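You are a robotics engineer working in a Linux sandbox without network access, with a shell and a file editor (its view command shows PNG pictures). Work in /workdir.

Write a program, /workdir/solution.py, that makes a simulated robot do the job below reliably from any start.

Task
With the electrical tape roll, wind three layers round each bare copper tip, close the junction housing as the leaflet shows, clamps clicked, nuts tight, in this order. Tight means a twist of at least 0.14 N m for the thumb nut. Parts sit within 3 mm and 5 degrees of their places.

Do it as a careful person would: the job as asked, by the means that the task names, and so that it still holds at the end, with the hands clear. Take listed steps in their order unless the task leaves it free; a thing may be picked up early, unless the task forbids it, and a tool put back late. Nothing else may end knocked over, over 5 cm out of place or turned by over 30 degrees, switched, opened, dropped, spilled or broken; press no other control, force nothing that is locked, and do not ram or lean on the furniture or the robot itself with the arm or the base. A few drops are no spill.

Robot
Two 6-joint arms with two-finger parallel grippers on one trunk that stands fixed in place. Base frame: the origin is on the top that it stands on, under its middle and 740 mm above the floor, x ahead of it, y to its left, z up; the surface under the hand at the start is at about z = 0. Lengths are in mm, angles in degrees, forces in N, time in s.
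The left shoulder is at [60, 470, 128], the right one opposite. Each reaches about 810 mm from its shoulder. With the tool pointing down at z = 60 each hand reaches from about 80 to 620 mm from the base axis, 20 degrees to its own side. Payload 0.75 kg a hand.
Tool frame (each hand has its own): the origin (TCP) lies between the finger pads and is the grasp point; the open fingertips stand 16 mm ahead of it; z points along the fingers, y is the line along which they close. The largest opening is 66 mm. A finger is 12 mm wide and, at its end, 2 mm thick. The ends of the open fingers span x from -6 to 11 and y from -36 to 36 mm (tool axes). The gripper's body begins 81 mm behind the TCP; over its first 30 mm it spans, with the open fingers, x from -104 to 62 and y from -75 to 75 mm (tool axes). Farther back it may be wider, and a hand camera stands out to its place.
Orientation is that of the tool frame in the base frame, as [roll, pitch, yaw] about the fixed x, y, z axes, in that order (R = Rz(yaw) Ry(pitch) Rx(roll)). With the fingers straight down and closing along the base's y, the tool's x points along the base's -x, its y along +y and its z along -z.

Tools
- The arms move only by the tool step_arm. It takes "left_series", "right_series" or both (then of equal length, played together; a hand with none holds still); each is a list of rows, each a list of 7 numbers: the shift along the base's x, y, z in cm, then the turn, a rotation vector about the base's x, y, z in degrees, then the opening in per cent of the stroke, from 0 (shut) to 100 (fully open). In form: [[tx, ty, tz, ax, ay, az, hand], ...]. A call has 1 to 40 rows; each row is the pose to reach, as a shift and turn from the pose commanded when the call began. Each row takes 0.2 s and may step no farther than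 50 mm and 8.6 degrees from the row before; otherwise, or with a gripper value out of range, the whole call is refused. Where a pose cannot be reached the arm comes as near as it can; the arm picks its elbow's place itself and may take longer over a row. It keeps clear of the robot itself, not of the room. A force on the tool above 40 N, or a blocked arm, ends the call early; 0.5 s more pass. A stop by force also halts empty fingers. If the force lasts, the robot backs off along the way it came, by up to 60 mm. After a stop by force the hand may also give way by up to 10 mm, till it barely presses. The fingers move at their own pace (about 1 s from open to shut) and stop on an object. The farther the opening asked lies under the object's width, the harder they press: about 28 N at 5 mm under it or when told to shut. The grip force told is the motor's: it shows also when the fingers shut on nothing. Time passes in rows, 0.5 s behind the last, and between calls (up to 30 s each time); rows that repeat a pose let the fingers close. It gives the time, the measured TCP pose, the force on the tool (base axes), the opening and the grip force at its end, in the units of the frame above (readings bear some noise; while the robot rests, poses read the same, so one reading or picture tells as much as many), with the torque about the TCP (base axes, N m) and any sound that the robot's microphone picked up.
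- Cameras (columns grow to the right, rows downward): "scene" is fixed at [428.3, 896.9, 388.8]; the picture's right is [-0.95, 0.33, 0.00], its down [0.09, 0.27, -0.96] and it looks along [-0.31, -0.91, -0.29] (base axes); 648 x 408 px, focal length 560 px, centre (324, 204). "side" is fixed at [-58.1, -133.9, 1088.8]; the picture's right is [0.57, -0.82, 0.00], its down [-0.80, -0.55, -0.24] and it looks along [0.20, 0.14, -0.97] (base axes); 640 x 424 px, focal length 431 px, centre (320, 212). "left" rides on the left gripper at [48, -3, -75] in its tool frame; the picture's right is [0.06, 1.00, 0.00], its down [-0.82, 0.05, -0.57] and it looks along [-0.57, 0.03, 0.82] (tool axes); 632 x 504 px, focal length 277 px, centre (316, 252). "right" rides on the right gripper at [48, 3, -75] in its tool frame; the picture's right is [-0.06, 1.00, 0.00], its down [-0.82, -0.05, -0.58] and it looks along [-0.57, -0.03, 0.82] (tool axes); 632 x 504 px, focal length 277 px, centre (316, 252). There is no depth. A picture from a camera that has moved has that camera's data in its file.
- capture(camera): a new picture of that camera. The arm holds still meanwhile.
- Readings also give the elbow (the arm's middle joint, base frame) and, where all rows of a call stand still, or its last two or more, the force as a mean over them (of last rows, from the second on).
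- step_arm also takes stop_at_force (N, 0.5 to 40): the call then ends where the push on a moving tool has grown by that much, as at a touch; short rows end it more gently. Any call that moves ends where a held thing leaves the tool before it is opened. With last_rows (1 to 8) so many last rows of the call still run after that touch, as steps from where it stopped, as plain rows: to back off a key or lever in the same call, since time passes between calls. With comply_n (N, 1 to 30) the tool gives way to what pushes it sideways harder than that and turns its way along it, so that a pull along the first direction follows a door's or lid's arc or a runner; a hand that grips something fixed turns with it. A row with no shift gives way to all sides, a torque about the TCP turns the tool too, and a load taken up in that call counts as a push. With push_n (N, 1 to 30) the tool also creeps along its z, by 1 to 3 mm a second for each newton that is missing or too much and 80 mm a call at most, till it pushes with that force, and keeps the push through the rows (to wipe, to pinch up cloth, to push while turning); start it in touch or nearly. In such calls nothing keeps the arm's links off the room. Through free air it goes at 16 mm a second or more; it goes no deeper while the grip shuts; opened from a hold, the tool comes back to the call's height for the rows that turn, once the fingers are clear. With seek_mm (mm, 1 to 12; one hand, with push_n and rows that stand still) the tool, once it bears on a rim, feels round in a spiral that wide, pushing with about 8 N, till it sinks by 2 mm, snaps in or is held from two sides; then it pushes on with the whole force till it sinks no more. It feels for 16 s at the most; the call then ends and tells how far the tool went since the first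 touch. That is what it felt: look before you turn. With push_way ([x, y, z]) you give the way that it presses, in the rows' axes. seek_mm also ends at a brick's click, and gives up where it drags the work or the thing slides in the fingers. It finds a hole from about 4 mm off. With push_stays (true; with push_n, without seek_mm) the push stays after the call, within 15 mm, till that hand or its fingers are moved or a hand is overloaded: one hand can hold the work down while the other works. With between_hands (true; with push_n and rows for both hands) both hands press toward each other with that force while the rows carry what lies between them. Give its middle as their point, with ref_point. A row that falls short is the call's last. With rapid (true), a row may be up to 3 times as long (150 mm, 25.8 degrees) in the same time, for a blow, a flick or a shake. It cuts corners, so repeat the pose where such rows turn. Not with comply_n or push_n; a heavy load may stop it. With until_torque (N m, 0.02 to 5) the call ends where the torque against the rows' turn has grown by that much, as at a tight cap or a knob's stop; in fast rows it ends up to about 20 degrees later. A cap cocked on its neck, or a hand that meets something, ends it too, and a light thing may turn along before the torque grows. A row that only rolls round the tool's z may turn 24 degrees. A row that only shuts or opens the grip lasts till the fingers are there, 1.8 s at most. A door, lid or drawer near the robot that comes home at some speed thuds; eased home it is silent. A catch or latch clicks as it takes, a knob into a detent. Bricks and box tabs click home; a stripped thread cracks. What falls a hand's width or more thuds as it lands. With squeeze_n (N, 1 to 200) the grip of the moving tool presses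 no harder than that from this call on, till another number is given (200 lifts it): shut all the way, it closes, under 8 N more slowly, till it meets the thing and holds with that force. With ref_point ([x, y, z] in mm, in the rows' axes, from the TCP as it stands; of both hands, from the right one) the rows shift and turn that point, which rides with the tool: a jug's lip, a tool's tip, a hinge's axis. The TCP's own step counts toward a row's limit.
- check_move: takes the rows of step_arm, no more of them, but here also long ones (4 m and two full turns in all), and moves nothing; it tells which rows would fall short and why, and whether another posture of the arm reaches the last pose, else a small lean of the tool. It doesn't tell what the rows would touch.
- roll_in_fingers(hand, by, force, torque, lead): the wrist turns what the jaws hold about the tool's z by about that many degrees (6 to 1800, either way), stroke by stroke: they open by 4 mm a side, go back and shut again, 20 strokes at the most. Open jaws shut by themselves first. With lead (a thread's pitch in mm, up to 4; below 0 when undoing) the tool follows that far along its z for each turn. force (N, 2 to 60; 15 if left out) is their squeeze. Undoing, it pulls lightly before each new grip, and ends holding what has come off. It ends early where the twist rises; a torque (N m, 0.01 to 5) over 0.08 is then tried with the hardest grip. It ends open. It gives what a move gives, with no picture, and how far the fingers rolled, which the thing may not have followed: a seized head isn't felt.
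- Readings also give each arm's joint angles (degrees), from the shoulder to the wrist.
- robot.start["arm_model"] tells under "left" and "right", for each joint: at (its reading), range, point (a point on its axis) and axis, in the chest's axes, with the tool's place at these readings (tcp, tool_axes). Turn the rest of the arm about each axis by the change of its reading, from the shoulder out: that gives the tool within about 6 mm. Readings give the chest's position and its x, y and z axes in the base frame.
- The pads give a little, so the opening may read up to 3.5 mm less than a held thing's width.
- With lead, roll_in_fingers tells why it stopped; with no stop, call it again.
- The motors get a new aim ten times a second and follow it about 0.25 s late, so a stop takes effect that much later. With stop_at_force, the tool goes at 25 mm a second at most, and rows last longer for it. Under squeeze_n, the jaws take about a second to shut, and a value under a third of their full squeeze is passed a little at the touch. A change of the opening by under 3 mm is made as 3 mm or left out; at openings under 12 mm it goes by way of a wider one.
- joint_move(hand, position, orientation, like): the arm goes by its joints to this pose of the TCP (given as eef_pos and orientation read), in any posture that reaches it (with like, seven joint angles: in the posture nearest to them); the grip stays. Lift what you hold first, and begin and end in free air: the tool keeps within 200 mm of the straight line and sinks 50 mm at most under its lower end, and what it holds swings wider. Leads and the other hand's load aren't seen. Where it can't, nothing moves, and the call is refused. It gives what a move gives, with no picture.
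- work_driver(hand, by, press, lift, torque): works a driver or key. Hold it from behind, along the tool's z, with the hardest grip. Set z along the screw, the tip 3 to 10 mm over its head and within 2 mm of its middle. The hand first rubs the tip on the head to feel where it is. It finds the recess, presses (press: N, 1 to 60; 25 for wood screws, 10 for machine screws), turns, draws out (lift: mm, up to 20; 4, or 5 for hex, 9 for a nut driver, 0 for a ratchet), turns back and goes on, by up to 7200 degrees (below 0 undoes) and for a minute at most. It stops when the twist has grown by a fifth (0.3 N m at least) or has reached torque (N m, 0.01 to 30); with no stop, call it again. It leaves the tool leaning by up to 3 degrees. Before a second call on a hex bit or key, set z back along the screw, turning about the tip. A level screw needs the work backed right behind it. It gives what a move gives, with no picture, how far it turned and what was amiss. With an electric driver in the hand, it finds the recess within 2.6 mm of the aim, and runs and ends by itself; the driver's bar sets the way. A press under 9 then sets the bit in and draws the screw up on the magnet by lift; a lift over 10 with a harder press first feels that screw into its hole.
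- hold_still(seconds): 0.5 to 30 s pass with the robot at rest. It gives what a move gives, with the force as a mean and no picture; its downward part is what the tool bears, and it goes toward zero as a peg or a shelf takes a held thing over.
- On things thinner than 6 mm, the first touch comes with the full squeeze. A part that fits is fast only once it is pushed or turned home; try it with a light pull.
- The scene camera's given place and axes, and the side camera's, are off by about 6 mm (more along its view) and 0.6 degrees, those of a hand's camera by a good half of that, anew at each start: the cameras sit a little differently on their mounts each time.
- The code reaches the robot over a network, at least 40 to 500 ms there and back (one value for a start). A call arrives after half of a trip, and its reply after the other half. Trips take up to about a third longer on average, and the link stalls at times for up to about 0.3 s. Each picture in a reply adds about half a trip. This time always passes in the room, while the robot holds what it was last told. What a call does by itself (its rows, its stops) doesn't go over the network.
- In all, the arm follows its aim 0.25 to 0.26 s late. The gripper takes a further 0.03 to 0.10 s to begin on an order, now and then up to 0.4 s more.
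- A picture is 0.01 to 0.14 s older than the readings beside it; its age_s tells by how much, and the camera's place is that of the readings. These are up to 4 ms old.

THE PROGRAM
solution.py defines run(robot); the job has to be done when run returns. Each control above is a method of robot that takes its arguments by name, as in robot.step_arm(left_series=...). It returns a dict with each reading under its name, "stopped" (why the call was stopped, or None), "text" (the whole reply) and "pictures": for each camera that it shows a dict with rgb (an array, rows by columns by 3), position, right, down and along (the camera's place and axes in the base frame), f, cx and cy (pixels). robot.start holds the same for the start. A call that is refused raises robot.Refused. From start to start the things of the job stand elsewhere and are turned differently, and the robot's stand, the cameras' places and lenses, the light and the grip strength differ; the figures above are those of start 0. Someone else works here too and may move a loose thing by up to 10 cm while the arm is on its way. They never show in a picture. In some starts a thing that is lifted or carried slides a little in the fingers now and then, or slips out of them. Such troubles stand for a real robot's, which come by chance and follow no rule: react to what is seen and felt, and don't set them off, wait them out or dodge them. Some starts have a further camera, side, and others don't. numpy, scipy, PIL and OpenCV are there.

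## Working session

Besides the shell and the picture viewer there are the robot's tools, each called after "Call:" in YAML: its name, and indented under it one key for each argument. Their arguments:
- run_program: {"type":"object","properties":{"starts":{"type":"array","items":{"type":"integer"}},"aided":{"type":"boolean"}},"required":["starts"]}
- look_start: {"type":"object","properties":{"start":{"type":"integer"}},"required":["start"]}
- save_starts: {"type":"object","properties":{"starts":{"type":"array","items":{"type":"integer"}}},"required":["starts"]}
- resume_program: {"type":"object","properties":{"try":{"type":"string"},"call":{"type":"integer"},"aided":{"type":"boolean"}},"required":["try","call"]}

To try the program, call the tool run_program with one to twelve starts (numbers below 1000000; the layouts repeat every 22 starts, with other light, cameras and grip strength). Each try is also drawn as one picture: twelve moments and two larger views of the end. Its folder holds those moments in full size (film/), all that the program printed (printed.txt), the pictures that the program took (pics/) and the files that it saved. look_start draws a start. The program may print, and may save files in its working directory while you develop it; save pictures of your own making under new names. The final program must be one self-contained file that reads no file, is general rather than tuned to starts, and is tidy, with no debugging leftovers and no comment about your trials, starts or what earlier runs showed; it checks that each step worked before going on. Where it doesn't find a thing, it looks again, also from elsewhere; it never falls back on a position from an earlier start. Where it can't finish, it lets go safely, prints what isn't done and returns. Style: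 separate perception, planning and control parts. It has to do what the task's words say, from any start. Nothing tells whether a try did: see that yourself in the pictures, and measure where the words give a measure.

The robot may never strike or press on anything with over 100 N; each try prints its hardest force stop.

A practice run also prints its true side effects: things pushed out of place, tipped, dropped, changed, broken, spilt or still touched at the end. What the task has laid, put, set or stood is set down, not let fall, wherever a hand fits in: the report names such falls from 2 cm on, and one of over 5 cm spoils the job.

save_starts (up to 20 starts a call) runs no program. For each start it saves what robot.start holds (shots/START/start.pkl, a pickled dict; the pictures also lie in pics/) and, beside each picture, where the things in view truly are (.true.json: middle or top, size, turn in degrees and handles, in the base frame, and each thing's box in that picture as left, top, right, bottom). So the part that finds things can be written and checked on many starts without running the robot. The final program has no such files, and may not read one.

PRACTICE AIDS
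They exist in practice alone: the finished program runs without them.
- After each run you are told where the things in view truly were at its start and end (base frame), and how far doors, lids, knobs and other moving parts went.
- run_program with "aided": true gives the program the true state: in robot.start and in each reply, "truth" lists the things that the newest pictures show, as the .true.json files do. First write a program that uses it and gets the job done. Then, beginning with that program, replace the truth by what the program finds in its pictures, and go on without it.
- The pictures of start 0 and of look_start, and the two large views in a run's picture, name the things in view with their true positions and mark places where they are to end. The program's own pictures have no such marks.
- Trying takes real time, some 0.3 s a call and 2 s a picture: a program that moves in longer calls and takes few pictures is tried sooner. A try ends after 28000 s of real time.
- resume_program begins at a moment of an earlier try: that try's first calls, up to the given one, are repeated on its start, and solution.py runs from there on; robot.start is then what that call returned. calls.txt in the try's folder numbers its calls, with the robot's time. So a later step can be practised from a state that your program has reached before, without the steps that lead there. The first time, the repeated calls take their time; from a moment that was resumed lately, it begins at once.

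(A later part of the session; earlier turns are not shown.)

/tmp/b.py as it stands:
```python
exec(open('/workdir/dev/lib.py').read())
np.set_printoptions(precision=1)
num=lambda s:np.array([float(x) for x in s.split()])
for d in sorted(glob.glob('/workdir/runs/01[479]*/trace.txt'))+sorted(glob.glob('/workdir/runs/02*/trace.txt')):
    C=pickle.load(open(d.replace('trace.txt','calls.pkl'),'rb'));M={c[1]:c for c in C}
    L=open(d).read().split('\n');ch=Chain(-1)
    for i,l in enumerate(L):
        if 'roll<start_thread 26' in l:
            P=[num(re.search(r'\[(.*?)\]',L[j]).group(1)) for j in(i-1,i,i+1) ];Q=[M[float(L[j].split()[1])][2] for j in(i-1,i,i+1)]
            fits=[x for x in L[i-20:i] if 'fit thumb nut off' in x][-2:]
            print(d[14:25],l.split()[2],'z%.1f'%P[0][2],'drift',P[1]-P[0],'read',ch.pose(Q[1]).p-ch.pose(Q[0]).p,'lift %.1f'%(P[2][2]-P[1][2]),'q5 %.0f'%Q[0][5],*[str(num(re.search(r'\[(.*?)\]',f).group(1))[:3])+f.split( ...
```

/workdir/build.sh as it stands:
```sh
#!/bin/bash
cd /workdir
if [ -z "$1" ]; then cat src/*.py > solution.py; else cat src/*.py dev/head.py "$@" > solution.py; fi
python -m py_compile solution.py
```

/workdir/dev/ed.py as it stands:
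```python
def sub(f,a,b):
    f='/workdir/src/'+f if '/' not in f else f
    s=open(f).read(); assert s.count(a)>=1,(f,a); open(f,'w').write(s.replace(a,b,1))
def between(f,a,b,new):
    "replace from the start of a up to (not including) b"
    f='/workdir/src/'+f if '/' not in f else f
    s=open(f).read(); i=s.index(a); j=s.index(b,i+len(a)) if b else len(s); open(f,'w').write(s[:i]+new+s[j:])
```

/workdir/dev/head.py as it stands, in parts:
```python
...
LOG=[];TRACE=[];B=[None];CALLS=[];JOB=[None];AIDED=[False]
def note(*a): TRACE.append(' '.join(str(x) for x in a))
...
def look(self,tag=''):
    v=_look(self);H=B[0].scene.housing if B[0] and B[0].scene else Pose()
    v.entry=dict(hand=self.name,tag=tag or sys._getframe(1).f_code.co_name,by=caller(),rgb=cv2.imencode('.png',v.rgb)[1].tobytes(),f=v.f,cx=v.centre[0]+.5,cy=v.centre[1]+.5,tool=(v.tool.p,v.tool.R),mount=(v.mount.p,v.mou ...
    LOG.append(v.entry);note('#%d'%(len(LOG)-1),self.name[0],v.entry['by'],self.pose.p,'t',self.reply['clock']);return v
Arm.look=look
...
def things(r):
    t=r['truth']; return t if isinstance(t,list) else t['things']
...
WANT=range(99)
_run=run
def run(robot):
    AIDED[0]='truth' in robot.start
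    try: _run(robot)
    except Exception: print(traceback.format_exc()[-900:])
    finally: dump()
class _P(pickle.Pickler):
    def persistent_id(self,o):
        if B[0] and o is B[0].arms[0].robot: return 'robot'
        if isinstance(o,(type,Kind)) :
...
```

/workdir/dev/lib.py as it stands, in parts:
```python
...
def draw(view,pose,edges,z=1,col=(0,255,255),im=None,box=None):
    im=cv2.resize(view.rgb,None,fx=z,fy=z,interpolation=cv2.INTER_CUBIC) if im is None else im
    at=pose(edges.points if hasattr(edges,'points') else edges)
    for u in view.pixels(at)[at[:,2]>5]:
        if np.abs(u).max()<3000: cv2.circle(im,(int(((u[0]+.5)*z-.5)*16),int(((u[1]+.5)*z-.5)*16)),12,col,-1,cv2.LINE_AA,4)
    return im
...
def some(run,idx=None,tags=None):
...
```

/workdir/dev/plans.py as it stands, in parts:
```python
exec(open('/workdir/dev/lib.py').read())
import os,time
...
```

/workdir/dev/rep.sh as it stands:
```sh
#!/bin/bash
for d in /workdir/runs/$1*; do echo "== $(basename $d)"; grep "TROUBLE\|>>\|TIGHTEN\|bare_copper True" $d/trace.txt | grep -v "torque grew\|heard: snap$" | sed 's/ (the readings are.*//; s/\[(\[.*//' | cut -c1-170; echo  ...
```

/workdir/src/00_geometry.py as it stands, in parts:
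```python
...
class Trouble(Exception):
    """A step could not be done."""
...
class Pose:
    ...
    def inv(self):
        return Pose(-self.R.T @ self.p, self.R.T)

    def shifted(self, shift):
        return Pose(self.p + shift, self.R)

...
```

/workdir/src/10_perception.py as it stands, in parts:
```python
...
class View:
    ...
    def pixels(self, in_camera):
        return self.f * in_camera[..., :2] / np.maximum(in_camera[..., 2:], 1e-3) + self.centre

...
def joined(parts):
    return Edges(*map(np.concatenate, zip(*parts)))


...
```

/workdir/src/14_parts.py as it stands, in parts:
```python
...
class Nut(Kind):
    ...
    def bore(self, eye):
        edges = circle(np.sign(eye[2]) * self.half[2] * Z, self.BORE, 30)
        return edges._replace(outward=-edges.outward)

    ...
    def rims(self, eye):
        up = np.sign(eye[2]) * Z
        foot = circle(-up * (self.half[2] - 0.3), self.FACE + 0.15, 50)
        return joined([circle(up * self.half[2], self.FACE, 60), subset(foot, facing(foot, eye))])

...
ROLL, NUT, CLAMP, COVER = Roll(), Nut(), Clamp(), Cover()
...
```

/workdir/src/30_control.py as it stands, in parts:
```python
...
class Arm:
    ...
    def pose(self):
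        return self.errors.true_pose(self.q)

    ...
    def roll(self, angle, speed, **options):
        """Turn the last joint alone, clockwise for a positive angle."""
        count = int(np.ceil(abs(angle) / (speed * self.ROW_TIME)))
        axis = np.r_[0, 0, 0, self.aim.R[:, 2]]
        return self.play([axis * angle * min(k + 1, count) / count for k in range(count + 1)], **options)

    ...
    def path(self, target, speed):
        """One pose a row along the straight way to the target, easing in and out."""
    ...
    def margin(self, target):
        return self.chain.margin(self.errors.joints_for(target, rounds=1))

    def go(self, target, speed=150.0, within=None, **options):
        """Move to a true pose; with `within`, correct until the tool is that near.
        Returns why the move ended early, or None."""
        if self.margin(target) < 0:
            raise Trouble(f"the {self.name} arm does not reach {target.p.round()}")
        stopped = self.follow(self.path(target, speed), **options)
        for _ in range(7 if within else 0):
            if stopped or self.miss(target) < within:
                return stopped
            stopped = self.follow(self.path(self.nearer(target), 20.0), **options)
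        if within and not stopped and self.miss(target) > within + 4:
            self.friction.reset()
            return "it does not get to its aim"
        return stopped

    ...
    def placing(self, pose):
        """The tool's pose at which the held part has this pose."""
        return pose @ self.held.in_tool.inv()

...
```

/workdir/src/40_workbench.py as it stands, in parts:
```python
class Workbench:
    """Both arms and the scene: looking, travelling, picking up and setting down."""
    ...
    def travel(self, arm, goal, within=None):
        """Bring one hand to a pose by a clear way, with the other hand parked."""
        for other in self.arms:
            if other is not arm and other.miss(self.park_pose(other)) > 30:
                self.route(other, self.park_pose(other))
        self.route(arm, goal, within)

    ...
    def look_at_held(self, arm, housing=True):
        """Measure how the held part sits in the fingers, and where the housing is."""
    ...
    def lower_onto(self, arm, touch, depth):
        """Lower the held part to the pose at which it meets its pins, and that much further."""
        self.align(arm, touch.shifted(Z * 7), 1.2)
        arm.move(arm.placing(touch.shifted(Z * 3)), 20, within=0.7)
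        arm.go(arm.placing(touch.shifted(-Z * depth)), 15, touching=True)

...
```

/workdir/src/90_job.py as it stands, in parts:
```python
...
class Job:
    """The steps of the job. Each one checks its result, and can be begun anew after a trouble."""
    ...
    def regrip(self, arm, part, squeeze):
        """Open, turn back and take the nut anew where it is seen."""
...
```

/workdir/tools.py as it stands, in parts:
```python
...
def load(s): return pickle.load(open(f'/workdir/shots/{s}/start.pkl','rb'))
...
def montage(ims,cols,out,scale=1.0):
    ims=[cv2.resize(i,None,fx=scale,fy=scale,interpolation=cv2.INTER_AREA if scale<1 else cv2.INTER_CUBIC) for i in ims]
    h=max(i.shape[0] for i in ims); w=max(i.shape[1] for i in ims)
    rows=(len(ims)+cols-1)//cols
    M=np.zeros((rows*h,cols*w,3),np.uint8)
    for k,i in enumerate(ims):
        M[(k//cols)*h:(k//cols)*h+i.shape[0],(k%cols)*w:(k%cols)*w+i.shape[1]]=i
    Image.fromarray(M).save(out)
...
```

```bash
cd /workdir && python - <<'E'
import sys; sys.path.insert(0,'dev')
from ed import *
sub('dev/head.py',"    LOG.append(v.entry);note(","    v.entry['truth']=TRUTH[0];v.entry['held']=self.held and (self.held.part.kind.name,(self.held.as_taken.p,self.held.as_taken.R))\n    LOG.append(v.entry);note(")
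sub('dev/head.py',"LOG=[];","TRUTH=[None];LOG=[];")
sub('dev/head.py',"""    try: _run(robot)
""","""    try: _run(Spy(robot))
""")
sub('dev/head.py',"_run=run\n","""_run=run
class Spy:
    def __init__(s,r): s.r=r
    def __getattr__(s,k): return getattr(s.r,k)
    def capture(s,camera):
        r=s.r.capture(camera=camera)
        if AIDED[0]: TRUTH[0]=things(r)
        return r
""")
E
cat > dev/x11.py <<'E'
WANT=(0,4,5,8,9,10)
def start_thread(self, arm, top):
    self.bench.travel(arm, arm.placing(top.shifted(Z * 35)), within=2)
    for k in range(5):
        arm.look('ecc')
        arm.roll(*((72,110) if k<4 else (-288,110)))
    self.bench.look_at_held(arm)
    for _ in range(3):
        self.bench.lower_onto(arm, top, 3)
        arm.look('before')
        arm.roll(self.STROKE, 60)
        arm.look('after')
        before = arm.pose
        arm.go(before.shifted(Z * 8), 20, touching=True)
        if arm.pose.p[2] < before.p[2] + 4:
            arm.go(before, 20, touching=True)
            return
        arm.go(before.shifted(Z * 20), 30)
        arm.roll(-self.STROKE, 110)
    raise Trouble("the nut does not take the thread")
Job.start_thread=start_thread
def run_down(self, arm, part, top):
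    self.regrip(arm, part, 12)
Job.run_down=run_down
Workbench.confirm0=Workbench.confirm
Workbench.confirm=lambda s,a,p: None if p.kind is NUT else s.confirm0(a,p)
E
python - <<'E'
import sys; sys.path.insert(0,'/workdir/dev')
from ed import *
sub('30_control.py','        if self.margin(target) < 0:\n','        if self.margin(target) < min(0, self.chain.margin(self.q) - 3):\n')
E
./build.sh dev/x11.py
```

```text
(no output)
```

Call:
run_program:
  starts: [58,50,51,46,47,52,45,48]
  aided: true

```text
start 58: the program ran to its end; ended at 603 s after 335 calls; force stops 0; side effects: none; picture: runs/020_start58/film.png
truly, at the start (base frame, mm): electrical tape roll middle [49.0, -289.0, 9.0], turned -30.0 degrees; junction housing middle [180.0, 0.0, 29.0], turned -90.0 degrees; junction cover middle [56.0, 210.0, 10.0], turned -173.0 degrees; lead clamp middle [278.0, -56.0, 8.0], turned -16.0 degrees; thumb nut middle [198.0, -353.0, 8.0], turned -50.0 degrees; lead clamp middle [47.0, 328.0, 8.0], turned 35.0 degrees; thumb nut middle [273.0, -298.0, 8.0], turned -119.0 degrees; dead lead plug middle [361.0, 490.0, 8.0], turned -175.0 degrees; jointed plug lead middle [310.0, 281.0, 5.0]; taping card middle [503.0, -280.0, 133.0], turned -104.0 degrees; leaflet middle [492.0, 147.0, 133.0], turned -89.0 degrees; blue twisted joint middle [194.0, -45.0, 62.0], turned to 0.0 degrees (shut 0.0, open 90.0)
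truly, at the end (base frame, mm): electrical tape roll middle [49.0, -289.0, 9.0], turned -30.0 degrees; junction housing middle [180.0, 0.0, 29.0], turned -90.0 degrees; junction cover middle [180.0, -1.0, 58.0], turned -90.0 degrees; lead clamp middle [278.0, -56.0, 8.0], turned -16.0 degrees; thumb nut middle [180.0, -64.0, 65.0], turned -8.0 degrees; lead clamp middle [47.0, 328.0, 8.0], turned 35.0 degrees; thumb nut middle [180.0, 64.0, 65.0], turned 134.0 degrees; jointed plug lead middle [310.0, 281.0, 5.0]; dead lead plug middle [361.0, 490.0, 8.0], turned -175.0 degrees; taping card middle [503.0, -280.0, 133.0], turned -104.0 degrees; leaflet middle [492.0, 147.0, 133.0], turned -89.0 degrees
truly, parts that move: blue twisted joint turns from 0 (shut) to 90 (open) degrees: 0 at the start, 0 to 90 on the way, 90 at the end; red twisted joint turns from 0 (shut) to 90 (open) degrees: 0 at the start, 0 to 90 on the way, 90 at the end
Trouble with finding the housing and the parts: the left camera does not show its fingers
All steps are done.

start 50: the program ran to its end; ended at 336 s after 202 calls; force stops 0; side effects: none; picture: runs/020_start50/film.png
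truly, at the start (base frame, mm): electrical tape roll middle [6.0, -131.0, 9.0], turned -14.0 degrees; junction housing middle [180.0, -100.0, 29.0], turned -90.0 degrees; junction cover middle [187.0, 232.0, 10.0], turned -101.0 degrees; lead clamp middle [55.0, 135.0, 8.0], turned -19.0 degrees; thumb nut middle [236.0, -375.0, 8.0], turned -4.0 degrees; lead clamp middle [11.0, 197.0, 8.0], turned -61.0 degrees; thumb nut middle [357.0, -173.0, 8.0], turned -77.0 degrees; leaflet middle [500.0, 112.0, 133.0], turned -91.0 degrees; taping card middle [505.0, -293.0, 133.0], turned -89.0 degrees; jointed plug lead middle [311.0, 181.0, 5.0]; blue twisted joint middle [194.0, -145.0, 62.0], turned to 0.0 degrees (shut 0.0, open 90.0); red twisted joint middle [166.0, -55.0, 62.0], turned to 0.0 degrees (shut 0.0, open 90.0); dead lead plug middle [361.0, 390.0, 8.0], turned -175.0 degrees
truly, at the end (base frame, mm): electrical tape roll middle [6.0, -131.0, 9.0], turned -14.0 degrees; junction housing middle [180.0, -100.0, 29.0], turned -90.0 degrees; junction cover middle [180.0, -101.0, 58.0], turned -90.0 degrees; lead clamp middle [55.0, 135.0, 8.0], turned -19.0 degrees; thumb nut middle [180.0, -36.0, 65.0], turned -96.0 degrees; lead clamp middle [11.0, 197.0, 8.0], turned -61.0 degrees; thumb nut middle [180.0, -164.0, 65.0], turned 14.0 degrees; dead lead plug middle [361.0, 390.0, 8.0], turned -175.0 degrees; jointed plug lead middle [311.0, 181.0, 5.0]; taping card middle [505.0, -293.0, 133.0], turned -89.0 degrees; blue twisted joint middle [194.0, -107.0, 24.0], turned to 90.0 degrees (shut 0.0, open 90.0); red twisted joint middle [166.0, -93.0, 24.0], turned to 90.0 degrees (shut 0.0, open 90.0); leaflet middle [500.0, 112.0, 133.0], turned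 -91.0 degrees
truly, parts that move: blue twisted joint turns from 0 (shut) to 90 (open) degrees: 0 at the start, 0 to 90 on the way, 90 at the end; red twisted joint turns from 0 (shut) to 90 (open) degrees: 0 at the start, 0 to 90 on the way, 90 at the end
All steps are done.

start 51: the program ran to its end; ended at 382 s after 222 calls; force stops 0; side effects: none; picture: runs/020_start51/film.png
truly, at the start (base frame, mm): electrical tape roll middle [137.0, -240.0, 9.0], turned 55.0 degrees; junction housing middle [180.0, 0.0, 29.0], turned -90.0 degrees; junction cover middle [183.0, 324.0, 10.0], turned -98.0 degrees; lead clamp middle [75.0, 324.0, 8.0], turned 42.0 degrees; thumb nut middle [295.0, -305.0, 8.0], turned 114.0 degrees; lead clamp middle [72.0, 197.0, 8.0], turned 54.0 degrees; thumb nut middle [15.0, -106.0, 8.0], turned 16.0 degrees; leaflet middle [488.0, 167.0, 133.0], turned -90.0 degrees; blue twisted joint middle [194.0, -45.0, 62.0], turned to 0.0 degrees (shut 0.0, open 90.0); jointed plug lead middle [311.0, 281.0, 5.0]; taping card middle [506.0, -197.0, 133.0], turned -94.0 degrees; red twisted joint middle [166.0, 45.0, 62.0], turned to 0.0 degrees (shut 0.0, open 90.0); dead lead plug middle [361.0, 490.0, 8.0], turned -175.0 degrees
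truly, at the end (base frame, mm): electrical tape roll middle [137.0, -240.0, 9.0], turned 55.0 degrees; junction housing middle [180.0, 0.0, 29.0], turned -90.0 degrees; junction cover middle [180.0, -1.0, 58.0], turned -90.0 degrees; lead clamp middle [75.0, 324.0, 8.0], turned 42.0 degrees; thumb nut middle [180.0, 64.0, 65.0], turned -2.0 degrees; lead clamp middle [72.0, 197.0, 8.0], turned 54.0 degrees; thumb nut middle [180.0, -64.0, 65.0], turned -111.0 degrees; jointed plug lead middle [311.0, 281.0, 5.0]; dead lead plug middle [361.0, 490.0, 8.0], turned -175.0 degrees; taping card middle [506.0, -197.0, 133.0], turned -94.0 degrees; leaflet middle [488.0, 167.0, 133.0], turned -90.0 degrees; blue twisted joint middle [194.0, -7.0, 24.0], turned to 90.0 degrees (shut 0.0, open 90.0)
truly, parts that move: blue twisted joint turns from 0 (shut) to 90 (open) degrees: 0 at the start, 0 to 90 on the way, 90 at the end; red twisted joint turns from 0 (shut) to 90 (open) degrees: 0 at the start, 0 to 90 on the way, 90 at the end
All steps are done.

start 46: the program ran to its end; ended at 324 s after 202 calls; force stops 0; side effects: none; picture: runs/020_start46/film.png
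truly, at the start (base frame, mm): electrical tape roll middle [296.0, -309.0, 9.0], turned 47.0 degrees; junction housing middle [180.0, -100.0, 29.0], turned -90.0 degrees; junction cover middle [209.0, 224.0, 10.0], turned -76.0 degrees; lead clamp middle [24.0, 184.0, 8.0], turned 144.0 degrees; thumb nut middle [147.0, -317.0, 8.0], turned -156.0 degrees; lead clamp middle [92.0, 273.0, 8.0], turned 11.0 degrees; thumb nut middle [51.0, -204.0, 8.0], turned 160.0 degrees; red twisted joint middle [166.0, -55.0, 62.0], turned to 0.0 degrees (shut 0.0, open 90.0); taping card middle [517.0, -335.0, 133.0], turned -96.0 degrees; blue twisted joint middle [194.0, -145.0, 62.0], turned to 0.0 degrees (shut 0.0, open 90.0); jointed plug lead middle [310.0, 181.0, 5.0]; leaflet middle [532.0, 22.0, 133.0], turned -90.0 degrees; dead lead plug middle [361.0, 390.0, 8.0], turned -175.0 degrees
truly, at the end (base frame, mm): electrical tape roll middle [296.0, -309.0, 9.0], turned 47.0 degrees; junction housing middle [180.0, -100.0, 29.0], turned -90.0 degrees; junction cover middle [179.0, -99.0, 58.0], turned -90.0 degrees; lead clamp middle [24.0, 184.0, 8.0], turned 144.0 degrees; thumb nut middle [180.0, -164.0, 65.0], turned 77.0 degrees; lead clamp middle [92.0, 273.0, 8.0], turned 11.0 degrees; thumb nut middle [180.0, -36.0, 65.0], turned -6.0 degrees; dead lead plug middle [361.0, 390.0, 8.0], turned -175.0 degrees; jointed plug lead middle [310.0, 181.0, 5.0]; taping card middle [517.0, -335.0, 133.0], turned -96.0 degrees
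truly, parts that move: red twisted joint turns from 0 (shut) to 90 (open) degrees: 0 at the start, 0 to 90 on the way, 90 at the end; blue twisted joint turns from 0 (shut) to 90 (open) degrees: 0 at the start, 0 to 90 on the way, 90 at the end
All steps are done.

start 47: the program ran to its end; ended at 370 s after 197 calls; force stops 0; side effects: none; picture: runs/020_start47/film.png
truly, at the start (base frame, mm): electrical tape roll middle [224.0, -450.0, 9.0], turned 155.0 degrees; junction housing middle [180.0, -100.0, 29.0], turned -90.0 degrees; junction cover middle [164.0, 210.0, 10.0], turned -105.0 degrees; lead clamp middle [64.0, -67.0, 8.0], turned -116.0 degrees; thumb nut middle [21.0, -324.0, 8.0], turned 26.0 degrees; lead clamp middle [6.0, 224.0, 8.0], turned -138.0 degrees; thumb nut middle [106.0, -262.0, 8.0], turned -177.0 degrees; dead lead plug middle [361.0, 390.0, 8.0], turned -175.0 degrees; taping card middle [508.0, -373.0, 133.0], turned -92.0 degrees; blue twisted joint middle [194.0, -145.0, 62.0], turned to 0.0 degrees (shut 0.0, open 90.0); jointed plug lead middle [311.0, 181.0, 5.0]; red twisted joint middle [166.0, -55.0, 62.0], turned to 0.0 degrees (shut 0.0, open 90.0); leaflet middle [481.0, 80.0, 133.0], turned -90.0 degrees
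truly, at the end (base frame, mm): electrical tape roll middle [224.0, -450.0, 9.0], turned 155.0 degrees; junction housing middle [180.0, -100.0, 29.0], turned -90.0 degrees; junction cover middle [180.0, -100.0, 58.0], turned -90.0 degrees; lead clamp middle [64.0, -67.0, 8.0], turned -116.0 degrees; thumb nut middle [180.0, -164.0, 65.0], turned -148.0 degrees; lead clamp middle [6.0, 224.0, 8.0], turned -138.0 degrees; thumb nut middle [180.0, -36.0, 65.0], turned 83.0 degrees; dead lead plug middle [361.0, 390.0, 8.0], turned -175.0 degrees; taping card middle [508.0, -373.0, 133.0], turned -92.0 degrees; jointed plug lead middle [311.0, 181.0, 5.0]; blue twisted joint middle [194.0, -107.0, 24.0], turned to 90.0 degrees (shut 0.0, open 90.0); red twisted joint middle [166.0, -93.0, 24.0], turned to 90.0 degrees (shut 0.0, open 90.0)
truly, parts that move: blue twisted joint turns from 0 (shut) to 90 (open) degrees: 0 at the start, 0 to 90 on the way, 90 at the end; red twisted joint turns from 0 (shut) to 90 (open) degrees: 0 at the start, 0 to 90 on the way, 90 at the end
All steps are done.

start 52: the program ran to its end; ended at 382 s after 249 calls; force stops 0; side effects: none; picture: runs/020_start52/film.png
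truly, at the start (base frame, mm): electrical tape roll middle [17.0, -235.0, 9.0], turned 29.0 degrees; junction housing middle [180.0, -100.0, 29.0], turned -90.0 degrees; junction cover middle [218.0, 195.0, 10.0], turned -110.0 degrees; lead clamp middle [26.0, 121.0, 8.0], turned -90.0 degrees; thumb nut middle [19.0, -161.0, 8.0], turned 149.0 degrees; lead clamp middle [78.0, 223.0, 8.0], turned -132.0 degrees; thumb nut middle [234.0, -395.0, 8.0], turned -42.0 degrees; dead lead plug middle [361.0, 390.0, 8.0], turned -175.0 degrees; taping card middle [538.0, -334.0, 133.0], turned -90.0 degrees; blue twisted joint middle [194.0, -145.0, 62.0], turned to 0.0 degrees (shut 0.0, open 90.0); jointed plug lead middle [311.0, 181.0, 5.0]; red twisted joint middle [166.0, -55.0, 62.0], turned to 0.0 degrees (shut 0.0, open 90.0); leaflet middle [520.0, 84.0, 133.0], turned -89.0 degrees
truly, at the end (base frame, mm): electrical tape roll middle [17.0, -235.0, 9.0], turned 29.0 degrees; junction housing middle [180.0, -100.0, 29.0], turned -90.0 degrees; junction cover middle [179.0, -99.0, 58.0], turned -90.0 degrees; lead clamp middle [26.0, 121.0, 8.0], turned -90.0 degrees; thumb nut middle [180.0, -164.0, 65.0], turned -57.0 degrees; lead clamp middle [78.0, 223.0, 8.0], turned -132.0 degrees; thumb nut middle [180.0, -36.0, 65.0], turned -142.0 degrees; dead lead plug middle [361.0, 390.0, 8.0], turned -175.0 degrees; jointed plug lead middle [311.0, 181.0, 5.0]; blue twisted joint middle [194.0, -107.0, 24.0], turned to 90.0 degrees (shut 0.0, open 90.0); taping card middle [538.0, -334.0, 133.0], turned -90.0 degrees; red twisted joint middle [166.0, -93.0, 24.0], turned to 90.0 degrees (shut 0.0, open 90.0)
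truly, parts that move: blue twisted joint turns from 0 (shut) to 90 (open) degrees: 0 at the start, 0 to 90 on the way, 90 at the end; red twisted joint turns from 0 (shut) to 90 (open) degrees: 0 at the start, 0 to 90 on the way, 90 at the end
All steps are done.

start 45: the program ran to its end; ended at 329 s after 200 calls; force stops 0; side effects: none; picture: runs/020_start45/film.png
truly, at the start (base frame, mm): electrical tape roll middle [109.0, -307.0, 9.0], turned -142.0 degrees; junction housing middle [180.0, 0.0, 29.0], turned -90.0 degrees; junction cover middle [185.0, 294.0, 10.0], turned 111.0 degrees; lead clamp middle [56.0, 201.0, 8.0], turned 59.0 degrees; thumb nut middle [175.0, -215.0, 8.0], turned -124.0 degrees; lead clamp middle [85.0, 328.0, 8.0], turned -19.0 degrees; thumb nut middle [55.0, -162.0, 8.0], turned 9.0 degrees; blue twisted joint middle [194.0, -45.0, 62.0], turned to 0.0 degrees (shut 0.0, open 90.0); leaflet middle [510.0, 165.0, 133.0], turned -85.0 degrees; jointed plug lead middle [311.0, 281.0, 5.0]; red twisted joint middle [166.0, 45.0, 62.0], turned to 0.0 degrees (shut 0.0, open 90.0); taping card middle [510.0, -246.0, 133.0], turned -87.0 degrees; dead lead plug middle [361.0, 490.0, 8.0], turned -175.0 degrees
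truly, at the end (base frame, mm): electrical tape roll middle [109.0, -307.0, 9.0], turned -142.0 degrees; junction housing middle [180.0, 0.0, 29.0], turned -90.0 degrees; junction cover middle [181.0, -1.0, 58.0], turned 90.0 degrees; lead clamp middle [56.0, 201.0, 8.0], turned 59.0 degrees; thumb nut middle [180.0, 64.0, 65.0], turned 88.0 degrees; lead clamp middle [85.0, 328.0, 8.0], turned -19.0 degrees; thumb nut middle [180.0, -64.0, 65.0], turned -126.0 degrees; jointed plug lead middle [311.0, 281.0, 5.0]; dead lead plug middle [361.0, 490.0, 8.0], turned -175.0 degrees; taping card middle [510.0, -246.0, 133.0], turned -87.0 degrees; leaflet middle [510.0, 165.0, 133.0], turned -85.0 degrees
truly, parts that move: blue twisted joint turns from 0 (shut) to 90 (open) degrees: 0 at the start, 0 to 90 on the way, 90 at the end; red twisted joint turns from 0 (shut) to 90 (open) degrees: 0 at the start, 0 to 90 on the way, 90 at the end
All steps are done.

start 48: the program ran to its end; ended at 429 s after 241 calls; force stops 0; side effects: none; picture: runs/020_start48/film.png
truly, at the start (base frame, mm): electrical tape roll middle [198.0, -370.0, 9.0], turned -8.0 degrees; junction housing middle [180.0, -50.0, 29.0], turned -90.0 degrees; junction cover middle [246.0, 276.0, 10.0], turned -73.0 degrees; lead clamp middle [74.0, 219.0, 8.0], turned -128.0 degrees; thumb nut middle [35.0, -238.0, 8.0], turned 66.0 degrees; lead clamp middle [17.0, 338.0, 8.0], turned -176.0 degrees; thumb nut middle [85.0, -26.0, 8.0], turned -36.0 degrees; blue twisted joint middle [194.0, -95.0, 62.0], turned to 0.0 degrees (shut 0.0, open 90.0); jointed plug lead middle [311.0, 231.0, 5.0]; red twisted joint middle [166.0, -5.0, 62.0], turned to 0.0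 degrees (shut 0.0, open 90.0); leaflet middle [512.0, 48.0, 133.0], turned -91.0 degrees; dead lead plug middle [361.0, 440.0, 8.0], turned -175.0 degrees; taping card middle [495.0, -371.0, 133.0], turned -93.0 degrees
truly, at the end (base frame, mm): electrical tape roll middle [198.0, -370.0, 9.0], turned -8.0 degrees; junction housing middle [180.0, -50.0, 29.0], turned -90.0 degrees; junction cover middle [181.0, -51.0, 58.0], turned -90.0 degrees; lead clamp middle [74.0, 219.0, 8.0], turned -128.0 degrees; thumb nut middle [180.0, 14.0, 65.0], turned -98.0 degrees; lead clamp middle [17.0, 338.0, 8.0], turned -176.0 degrees; thumb nut middle [180.0, -114.0, 65.0], turned -98.0 degrees; dead lead plug middle [361.0, 440.0, 8.0], turned -175.0 degrees; jointed plug lead middle [311.0, 231.0, 5.0]; taping card middle [495.0, -371.0, 133.0], turned -93.0 degrees
truly, parts that move: blue twisted joint turns from 0 (shut) to 90 (open) degrees: 0 at the start, 0 to 90 on the way, 90 at the end; red twisted joint turns from 0 (shut) to 90 (open) degrees: 0 at the start, 0 to 90 on the way, 90 at the end
All steps are done.
```

```bash
cd /workdir && python /tmp/b.py | grep ^020; dev/rep.sh 020; cat > dev/nut.py <<'E'
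exec(open('/workdir/dev/lib.py').read())
import os
np.set_printoptions(precision=1)
def entries(d): return [e for f in sorted(glob.glob(d+'/log*.pkl')) for e in pickle.load(open(f,'rb'))]
def true_in_mine(e,name,near):
    T=e['truth'];h=[t for t in T if 'housing' in t['name']]
    if h: true_in_mine.h=h[0]['centre']
    H=Pose(*e['H'])
    c=[(H(np.array(t['centre'])-(*true_in_mine.h[:2],0)),t) for t in T if name in t['name']]
    c=[x for x in c if np.linalg.norm(x[0]-near)<15]
    return c[0] if c else (None,None)
if __name__=='__main__':
  for d in sorted(glob.glob('/workdir/runs/%s*'%sys.argv[1])):
    print('==',d[-11:]);ecc=[]
    for i,e in enumerate(entries(d)):
        tool=Pose(*e['tool']);cam=tool@Pose(*e['mount'])
        true_in_mine(e,'nut',np.zeros(3))
        fits=[tool.inv()(cam(p[1])) for p in e['parts'] if 'nut' in p[0]]
        held=e['held'] and 'nut' in e['held'][0]
        if not(held or fits): continue
        p,t=true_in_mine(e,'nut',tool(e['held'][1][0] if held else fits[0]))
        if p is None: print(i,'none');continue
        if e['tag']=='ecc':
            ecc.append((tool.R,p))
            if len(ecc)==5:
                A=np.vstack([np.c_[np.eye(2),R[:2,:2]] for R,_ in ecc]);b=np.concatenate([p[:2] for _,p in ecc]);s=np.linalg.lstsq(A,b,rcond=None)[0]
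                print('   ECC',s[2:],'tilt',t['tilt']);ecc=[]
            continue
        print(i,e['hand'][0],(e['tag'] if e['tag'] in('before','after') else e['by'])[-14:].ljust(14),'true',tool.inv()(p),t['tilt'],'taken',held and e['held'][1][0],'fit',*fits[:1], *( ['stud',np.abs(Pose(*e['H']).inv()(p))-(0,64,66.5)] if e['tag'] in('before','after') else []))
E
python dev/nut.py 020
```

```text
== 020_start45
looks again: 1 picks: 3 presses: 0
== 020_start46
looks again: 1 picks: 3 presses: 0
== 020_start47
looks again: 1 picks: 3 presses: 0
== 020_start48
looks again: 1 picks: 4 presses: 0
== 020_start50
looks again: 1 picks: 3 presses: 1
== 020_start51
looks again: 1 picks: 3 presses: 0
== 020_start52
looks again: 2 picks: 3 presses: 0
== 020_start58
TROUBLE finding the housing and the parts Trouble('the left camera does not show its fingers') 43.3
looks again: 4 picks: 3 presses: 0
== 020_start45
35 r track<pick     true [ 1.3 -0.3 51.4] 0 taken None fit [ 2.2 -0.9 51.6]
36 r track<pick     true [-0.1  0.6 35.4] 0 taken None fit [ 0.7  0.  35.7]
37 r k_at_held<pick true [-0.7  0.7 10.9] 0 taken [ 0.5  0.  11.4] fit [-0.2  0.1 11.4]
   ECC [0.1 0.3] tilt 2
43 r d<start_thread true [-0.1  0.  10.5] 2 taken [ 0.5  0.  11.4] fit [-0.3 -0.1 11.9]
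44 r _at_held<align true [ 1.1 -0.1 10.1] 0 taken [ 0.5  0.  11.4] fit [-0.3  0.  11.8]
45 r before         true [-1.  -0.1 11.5] 2 taken [ 0.5  0.  11.4] fit stud [0.  0.  0.5]
46 r after          true [-0.8 -0.4 11.7] 0 taken [ 0.5  0.  11.4] fit stud [ 0.   0.  -1.5]
47 r _fitted<regrip true [-0.4  0.3 13.4] 0 taken None fit [-1.2  0.1 13.5]
48 r track<pick     true [-1.1 -2.1 51.2] 0 taken None fit [-0.5 -2.7 52.1]
49 r track<pick     true [-0.6  0.2 33.1] 0 taken None fit [-0.2 -0.5 33.9]
50 r k_at_held<pick true [-0.1  1.3 10. ] 0 taken [ 0.2  0.  11.3] fit [-0.4  0.  11.4]
   ECC [-0.1 -0. ] tilt 1
56 r d<start_thread true [ 0.8  0.4 11.5] 1 taken [ 0.2  0.  11.3] fit [-0.5 -0.1 12. ]
57 r _at_held<align true [ 0.4 -0.3 10.6] 1 taken [ 0.2  0.  11.3] fit [-0.6 -0.  12.1]
58 r before         true [-0.5 -0.1 11.5] 0 taken [ 0.2  0.  11.3] fit stud [ 0.  -0.  -0.5]
59 r after          true [-0.3  0.3 11.1] 0 taken [ 0.2  0.  11.3] fit stud [ 0.  -0.  -1.5]
60 r _fitted<regrip true [ 0.3  1.4 12.4] 0 taken None fit [-0.9  1.4 13.2]
== 020_start46
35 r track<pick     true [-0.9 -1.  51.2] 0 taken None fit [-0.1 -2.6 51.6]
36 r track<pick     true [ 0.   2.4 35.2] 0 taken None fit [ 0.8  0.9 35.5]
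37 r k_at_held<pick true [-0.6  1.  10. ] 1 taken [ 1.6  0.  10.5] fit [-1.2 -0.2 10.5]
   ECC [-0.2 -0.4] tilt 1
43 r d<start_thread true [-0.7  1.1  9.9] 2 taken [ 1.6  0.  10.5] fit [-1.4 -0.3 11.1]
44 r _at_held<align true [0.4 0.3 9.7] 2 taken [-2.  -0.4 12.1] fit [-1.9 -0.4 11.9]
45 r before         true [-0.8  0.4 10.5] 0 taken [-2.  -0.4 12.1] fit stud [ 0.  -0.  -0.5]
46 r after          true [-1.  -0.  10.3] 0 taken [-2.  -0.4 12.1] fit stud [ 0.  -0.  -1.5]
47 r _fitted<regrip true [ 0.4  0.3 11.1] 0 taken None fit [-0.  -0.2 11.5]
48 r track<pick     true [-0.2 -3.1 50.3] 0 taken None fit [-0.3 -3.8 50.9]
49 r track<pick     true [ 0.4  0.7 33.2] 0 taken None fit [ 0.   0.5 33.6]
50 r k_at_held<pick true [ 0.7  0.4 10.6] 1 taken [ 0.9  0.  11.6] fit [ 0.3 -0.2 11.4]
   ECC [1.  0.3] tilt 3
56 r d<start_thread true [ 1.7 -0.4 10.9] 2 taken [ 0.9  0.  11.6] fit [ 0.2 -0.3 11.7]
57 r _at_held<align true [ 1.4 -0.4 10.7] 1 taken [ 0.9  0.  11.6] fit [ 0.2 -0.3 11.8]
58 r before         true [ 0.2 -0.3 10.9] 0 taken [ 0.9  0.  11.6] fit stud [ 0.   0.  -0.5]
59 r after          true [ 0.1 -0.   9.9] 0 taken [ 0.9  0.  11.6] fit stud [ 0.   0.  -1.5]
60 r _fitted<regrip true [ 0.7 -0.2 11.4] 0 taken None fit [-0.5 -0.2 12. ]
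== 020_start47
35 r track<pick     true [-2.2 -4.3 50.6] 0 taken None fit [-2.6 -6.8 50.9]
36 r track<pick     true [ 0.5  1.8 35.3] 0 taken None fit [-0.3 -0.7 35.2]
37 r k_at_held<pick true [ 0.4  2.4 10.8] 0 taken [ 0.1  0.  11. ] fit [ 0.1 -0.1 11.6]
   ECC [-0.1  0.3] tilt 1
43 r d<start_thread true [ 0.8  0.5 11.9] 1 taken [-0.4 -0.  12.5] fit [-0.5 -0.1 12.7]
44 r _at_held<align true [ 1.   0.1 12.1] 0 taken [-0.4 -0.  12.5] fit [-0.5 -0.1 12.6]
45 r before         true [ 0.6  0.1 11.1] 0 taken [-0.4 -0.  12.5] fit stud [ 0.   0.  -0.5]
46 r after          true [ 0.2  0.1 11.4] 0 taken [-0.4 -0.  12.5] fit stud [ 0.   0.  -1.5]
47 r _fitted<regrip true [ 2.1 -0.  12.3] 0 taken None fit [ 0.8  0.1 12.7]
48 r track<pick     true [ 8.3 -2.  54.2] 0 taken None fit [11.1 -3.5 56.2]
49 r track<pick     true [ 5.   1.1 32.8] 0 taken None fit [ 7.4 -0.3 34.9]
50 r k_at_held<pick true [-1.2  1.4 11. ] 0 taken [-0.4  0.  13.6] fit [ 0.4  0.1 13. ]
   ECC [0.2 0.2] tilt 1
56 r d<start_thread true [ 1.8 -0.6 11.9] 1 taken [-0.4  0.  13.6] fit [ 0.3 -0.  13.4]
57 r _at_held<align true [ 2.  -0.8 12.4] 1 taken [-0.4  0.  13.6] fit [ 0.2 -0.1 13.6]
58 r before         true [ 1.3 -0.9 12.3] 0 taken [-0.4  0.  13.6] fit stud [ 0.   0.  -0.5]
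59 r after          true [ 0.5  0.  12.1] 0 taken [-0.4  0.  13.6] fit stud [ 0.   0.  -1.5]
60 r _fitted<regrip true [ 1.2 -0.3 13.9] 0 taken None fit [-0.4  0.3 14.5]
== 020_start48
36 r track<pick     true [ 0.2 -1.5 52.1] 0 taken None fit [ 1.6 -2.7 51.8]
37 r track<pick     true [-0.9  1.2 36. ] 0 taken None fit [ 0.1 -0.3 36. ]
38 r k_at_held<pick true [-2.   1.  10.4] 0 taken [ 0.3  0.  10.8] fit [-2.2 -0.2 11. ]
   ECC [-1.2 -0.6] tilt 1
44 r d<start_thread true [-1.8  0.9  9.6] 2 taken [ 0.3  0.  10.8] fit [-2.4 -0.2 11.5]
45 r _at_held<align true [-0.1 -0.3 10. ] 2 taken [ 0.3  0.  10.8] fit [-2.2 -0.1 11.2]
46 r before         true [-2.1  0.6 10.6] 6 taken [ 0.3  0.  10.8] fit stud [0.  0.  0.5]
47 r after          true [-2.2  0.1 10.9] 0 taken [ 0.3  0.  10.8] fit stud [ 0.   0.  -1.5]
48 r _fitted<regrip true [-0.9  1.4 13.5] 0 taken None fit [-1.8  0.6 13.5]
49 r track<pick     true [-4.8  3.  54. ] 0 taken None fit [-5.5  2.7 54.2]
50 r track<pick     true [-0.8 -0.4 36.5] 0 taken None fit [-1.4 -0.6 36.4]
51 r k_at_held<pick true [ 3.4 -0.2 11.4] 0 taken [ 3.2  0.  11.9] fit [ 3.6  0.1 11.5]
52 r _held<set_down true [ 3.5 -0.2 12.7] 1 taken [ 3.2  0.  11.9] fit [ 3.4  0.1 11.9]
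53 r track<pick     true [ 1.4 -1.  53.4] 0 taken None fit [ 0.4 -0.8 56.1]
54 r track<pick     true [ 0.8 -0.2 32.6] 0 taken None fit [ 0.1  0.2 35.3]
55 r k_at_held<pick true [-0.1 -1.2  8.7] 1 taken [-1.   0.  11.2] fit [-0.7 -0.1 11.9]
   ECC [ 0.3 -0.1] tilt 1
61 r d<start_thread true [ 0.6  0.1 11.1] 1 taken [-1.   0.  11.2] fit [-0.8 -0.2 12.1]
62 r _at_held<align true [ 0.7 -0.3 11. ] 1 taken [-1.   0.  11.2] fit [-0.8 -0.3 12.1]
63 r before         true [-0.1 -0.2 10.8] 0 taken [-1.   0.  11.2] fit stud [ 0.   0.  -0.5]
64 r after          true [-1.5 -0.1 10.5] 0 taken [-1.   0.  11.2] fit stud [ 0.   0.  -1.5]
65 r _fitted<regrip true [-0.1  0.9 11.7] 0 taken None fit [-1.7  0.9 13.2]
== 020_start50
35 r track<pick     true [ 5.  -4.  50.3] 0 taken None fit [ 5.5 -4.  50.7]
36 r track<pick     true [ 0.7  0.7 34.4] 0 taken None fit [ 0.9  0.7 35.2]
37 r k_at_held<pick true [0.6 0.  9.1] 1 taken [ 1.   0.  10.2] fit [-0.3 -0.1 10.5]
   ECC [ 0.4 -0.3] tilt 3
43 r d<start_thread true [ 0.6  0.7 10. ] 2 taken [ 1.   0.  10.2] fit [-0.4 -0.2 10.9]
44 r _at_held<align true [1.1 0.8 9.9] 1 taken [ 1.   0.  10.2] fit [-0.3 -0.1 10.7]
45 r before         true [ 0.2  0.6 10. ] 0 taken [ 1.   0.  10.2] fit stud [ 0.   0.  -0.5]
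46 r after          true [-0.1  0.3  9.3] 0 taken [ 1.   0.  10.2] fit stud [ 0.   0.  -1.5]
47 r _fitted<regrip true [-0.6  0.7 12.1] 0 taken None fit [-1.6 -0.  12.4]
48 r track<pick     true [-1.8  0.6 53.9] 0 taken None fit [-2.7 -0.6 54. ]
49 r track<pick     true [ 1.2  2.1 35.5] 0 taken None fit [ 1.1  0.7 33.9]
50 r k_at_held<pick true [ 0.6  0.8 11.7] 1 taken [ 2.1  0.  10.4] fit [ 0.3 -0.  11.4]
   ECC [ 0.6 -0.3] tilt 1
56 r d<start_thread true [ 1.   0.  11.4] 2 taken [-0.8 -0.  13.1] fit [-0.8 -0.1 13.3]
57 r _at_held<align true [ 0.5  0.9 11.6] 2 taken [-0.8 -0.  13.1] fit [-0.8 -0.1 13.4]
58 r before         true [-0.8  0.5 12.1] 0 taken [-0.8 -0.  13.1] fit stud [ 0.   0.  -0.5]
59 r after          true [-0.3  0.1 11.8] 0 taken [-0.8 -0.  13.1] fit stud [ 0.   0.  -1.5]
60 r _fitted<regrip true [-1.1  0.3 12.2] 0 taken None fit [-1.5 -0.3 13. ]
== 020_start51
35 r track<pick     true [ 2.4 -1.1 51.4] 0 taken None fit [ 2.8 -1.5 51.8]
36 r track<pick     true [-0.4 -0.6 35.1] 0 taken None fit [-1.  -0.9 35.2]
37 r k_at_held<pick true [ 1.1 -0.4 10.9] 0 taken [ 1.1  0.  11.7] fit [ 0.  -0.1 11.8]
   ECC [ 1.3 -0.9] tilt 2
43 r d<start_thread true [1.2 0.4 9.4] 2 taken [ 1.1  0.  11.7] fit [-0.3 -0.2 12.1]
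44 r _at_held<align true [ 0.8  0.3 10.1] 2 taken [ 1.1  0.  11.7] fit [-0.1 -0.1 11.9]
45 r before         true [ 0.1  0.1 10.3] 0 taken [ 1.1  0.  11.7] fit stud [ 0.   0.  -0.5]
46 r after          true [-0.4 -0.   9.8] 0 taken [ 1.1  0.  11.7] fit stud [ 0.   0.  -1.5]
47 r _fitted<regrip true [0.4 0.4 8.9] 0 taken None fit [-0.4  0.   9.4]
48 l track<pick     true [-1.1  0.4 49.5] 0 taken None fit [-1.2 -1.2 50.7]
49 l track<pick     true [ 0.7  0.9 33.5] 0 taken None fit [ 0.2 -0.4 34.2]
50 l k_at_held<pick true [ 3.5  1.1 11.4] 1 taken [ 3.1  0.  11.8] fit [ 2.6  0.1 12.4]
   ECC [ 3.6 -0.1] tilt 2
56 l d<start_thread true [ 3.5  0.4 11.1] 2 taken [ 3.1  0.  11.8] fit [ 2.7 -0.  12.2]
57 l _at_held<align true [ 3.2 -0.8 11.8] 2 taken [ 3.1  0.  11.8] fit [ 2.7  0.1 12.4]
58 l before         true [ 1.4 -0.6 11.8] 0 taken [ 3.1  0.  11.8] fit stud [ 0.   0.  -0.5]
59 l after          true [ 1.9 -0.7 12.5] 0 taken [ 3.1  0.  11.8] fit stud [ 0.   0.  -1.5]
60 l _fitted<regrip true [-0.3 -1.1 13. ] 0 taken None fit [-0.9 -0.4 13. ]
== 020_start52
35 r track<pick     true [ 0.3 -3.1 49.8] 0 taken None fit [ 1.2 -2.3 50.5]
36 r track<pick     true [-1.3 -1.1 33.4] 0 taken None fit [-0.4 -0.2 33.9]
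37 r k_at_held<pick true [ 1.5 -0.1  9.2] 1 taken [ 1.8  0.  10.8] fit [ 0.8 -0.  10.8]
   ECC [1.8 0.6] tilt 2
43 r d<start_thread true [1.5 1.1 9.7] 2 taken [ 1.8  0.  10.8] fit [ 0.6 -0.2 10.9]
44 r _at_held<align true [0.8 0.  9.7] 1 taken [ 1.8  0.  10.8] fit [ 0.7 -0.2 10.9]
45 r before         true [ 1.5 -0.   9.4] 0 taken [ 1.8  0.  10.8] fit stud [ 0.   0.  -0.5]
46 r after          true [1.  0.1 9.4] 0 taken [ 1.8  0.  10.8] fit stud [ 0.   0.  -1.5]
47 r _fitted<regrip true [ 0.9 -1.2 10.2] 0 taken None fit [ 0.6 -1.6 10.8]
48 r track<pick     true [ 1.3 -3.1 53.1] 0 taken None fit [ 1.7 -3.2 53.8]
49 r track<pick     true [-0.7 -0.4 34. ] 0 taken None fit [ 0.3 -0.6 33. ]
62 r track<pick     true [-0.  -2.2 52.4] 0 taken None fit [ 1.  -2.6 51.9]
63 r track<pick     true [-0.7  0.1 34.5] 0 taken None fit [ 0.4  0.2 33.5]
64 r k_at_held<pick true [-1.1  0.3 13.4] 1 taken [ 0.   0.  12.3] fit [-0.3  0.1 13.1]
   ECC [-0.   0.2] tilt 2
70 r d<start_thread true [-0.  -0.4 13.7] 2 taken [ 0.   0.  12.3] fit [-0.4 -0.1 13.3]
71 r _at_held<align true [-0.5  0.  13.3] 2 taken [ 0.   0.  12.3] fit [-0.4 -0.2 13.3]
72 r before         true [-0.  -0.  13.1] 0 taken [ 0.   0.  12.3] fit stud [ 0.   0.  -0.5]
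73 r after          true [ 0.2 -0.1 13. ] 0 taken [ 0.   0.  12.3] fit stud [ 0.   0.  -1.5]
74 r _fitted<regrip true [ 0.9 -0.3 13.4] 0 taken None fit [ 0.1 -0.3 13.8]
== 020_start58
47 r track<pick     true [ 2.4 -0.7 52.3] 0 taken None fit [ 3.  -2.2 51. ]
48 r track<pick     true [-0.3  1.3 36.3] 0 taken None fit [-0.1 -0.5 35.5]
49 r k_at_held<pick true [-0.7  1.4 10.9] 0 taken [-0.7  0.  10.5] fit [-2.3  0.  10.9]
   ECC [-1.2  0.2] tilt 4
55 r d<start_thread true [-0.7  0.3  9.3] 5 taken [-0.7  0.  10.5] fit [-2.2 -0.1 11.5]
56 r _at_held<align true [-0.8  1.2  9.8] 1 taken [-0.7  0.  10.5] fit [-2.3 -0.1 11.5]
57 r before         true [-1.5  0.5 10.2] 1 taken [-0.7  0.  10.5] fit stud [ 0.   0.  -0.5]
58 r after          true [-1.7  0.1 10. ] 0 taken [-0.7  0.  10.5] fit stud [ 0.   0.  -1.5]
59 r _fitted<regrip true [-1.1  1.4 12.1] 0 taken None fit [-2.3  0.7 14.1]
60 r track<pick     true [ 1.8 -0.5 50.5] 0 taken None fit [-1.1 -0.6 50. ]
61 r track<pick     true [ 3.3 -0.1 35.3] 0 taken None fit [ 0.9 -0.1 33.8]
74 r track<pick     true [-3.4 -1.4 53.7] 0 taken None fit [-6.2 -1.3 53.7]
75 r track<pick     true [ 2.5  0.2 36.7] 0 taken None fit [-0.1  0.1 36.5]
88 r track<pick     true [-2.  -1.4 53.1] 0 taken None fit [-4.5 -1.6 52.3]
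101 r track<pick     true [-1.6  0.5 52.9] 0 taken None fit [-4.6 -0.  52.9]
102 r track<pick     true [ 3.5  0.9 36.3] 0 taken None fit [ 0.9  0.9 35.8]
103 r k_at_held<pick true [ 3.8  0.6 10. ] 0 taken [1.2 0.  9.7] fit [ 0.6  0.  10.2]
   ECC [1.2 0.3] tilt 2
109 r d<start_thread true [ 2.2  0.2 10. ] 2 taken [-0.1 -0.1 11.3] fit [ 0.1 -0.2 11.4]
110 r _at_held<align true [2.4 0.5 9.7] 1 taken [-0.1 -0.1 11.3] fit [ 0.1 -0.3 11.5]
111 r before         true [1.2 0.3 9.3] 0 taken [-0.1 -0.1 11.3] fit stud [ 0.   0.  -0.5]
112 r after          true [ 1.6 -0.1  9.6] 0 taken [-0.1 -0.1 11.3] fit stud [ 0.   0.  -1.5]
113 r _fitted<regrip true [ 2.  -1.7 11.4] 0 taken None fit [ 0.7 -1.9 12.6]Traceback (most recent call last):
  File "/tmp/b.py", line 9, in <module>
    P=[num(re.search(r'\[(.*?)\]',L[j]).group(1)) for j in(i-1,i,i+1) ];Q=[M[float(L[j].split()[1])][2] for j in(i-1,i,i+1)]
                                                                             ~~~~~^^^^^^^^^^^^^^^^^
ValueError: could not convert string to float: 'r'
```

```bash
cd /workdir && cat > /tmp/a.py <<'E'
exec(open('/workdir/dev/lib.py').read())
ims=[]
for run,idx in (('020_start46',(37,44)),('020_start58',(49,56,110)),('020_start50',(57,)),('020_start52',(71,)),('020_start48',(45,))):
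    for v in some(run,idx):
        n,p,R=v.d['parts'][0][:3];c=Pose(p,R);u=v.pixels(p).astype(int);z=5
        for k in(0,1):
            im=draw(v,c,joined([NUT.rims(c.inv().p),NUT.bore(c.inv().p)]),z) if k else cv2.resize(v.rgb,None,fx=z,fy=z,interpolation=cv2.INTER_CUBIC)
            ims.append(im[(u[1]-50)*z:(u[1]+50)*z,(u[0]-42)*z:(u[0]+42)*z])
montage(ims,4,'/tmp/a.png',.8)
E
python /tmp/a.py; grep -A1 "track<pick" runs/020_start58/trace.txt | grep "fit thumb"; grep -A1 "track<pick" runs/020_start52/trace.txt | grep "fit thumb"
```

```text
   fit thumb nut  [-0.3 -3.   1.8 -0.1 -0.1 -0. ] 0.96 77
   fit thumb nut  [ 0.4 -0.  -0.5 -0.2 -0.  -0. ] 0.93 74
   fit thumb nut  [-2.5 -4.3  1.2 -0.   0.  -0. ] 0.51 41
   fit thumb nut  [ 0.2  0.5  1.1 -0.   0.   0. ] 0.42 34
   fit thumb nut  [-2.5 -5.1  0.7 -0.  -0.  -0. ] 0.54 43
   fit thumb nut  [-0.1  0.2  0.2  0.   0.1 -0. ] 0.50 40
   fit thumb nut  [-2.2 -4.3  1.5 -0.   0.   0. ] 0.49 39
   fit thumb nut  [-2.5 -4.6  0.8 -0.   0.1 -0. ] 0.57 46
   fit thumb nut  [ 0.6  0.3  0.5 -0.   0.  -0. ] 0.54 43
   fit thumb nut  [-0.1 -5.2 -0.2 -0.   0.  -0. ] 0.95 76
   fit thumb nut  [-0.   0.2  0.2 -0.1  0.   0. ] 0.89 71
   fit thumb nut  [ 1.5  0.4 -0.6 -0.  -0.   0. ] 0.74 59
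   fit thumb nut  [ 0.4 -0.4  1.7  0.1  0.   0. ] 0.47 38
   fit thumb nut  [3.2 0.3 0.6 0.  0.1 0. ] 0.66 53
   fit thumb nut  [-0.3 -0.3  0.5  0.1 -0.   0. ] 0.51 41
```

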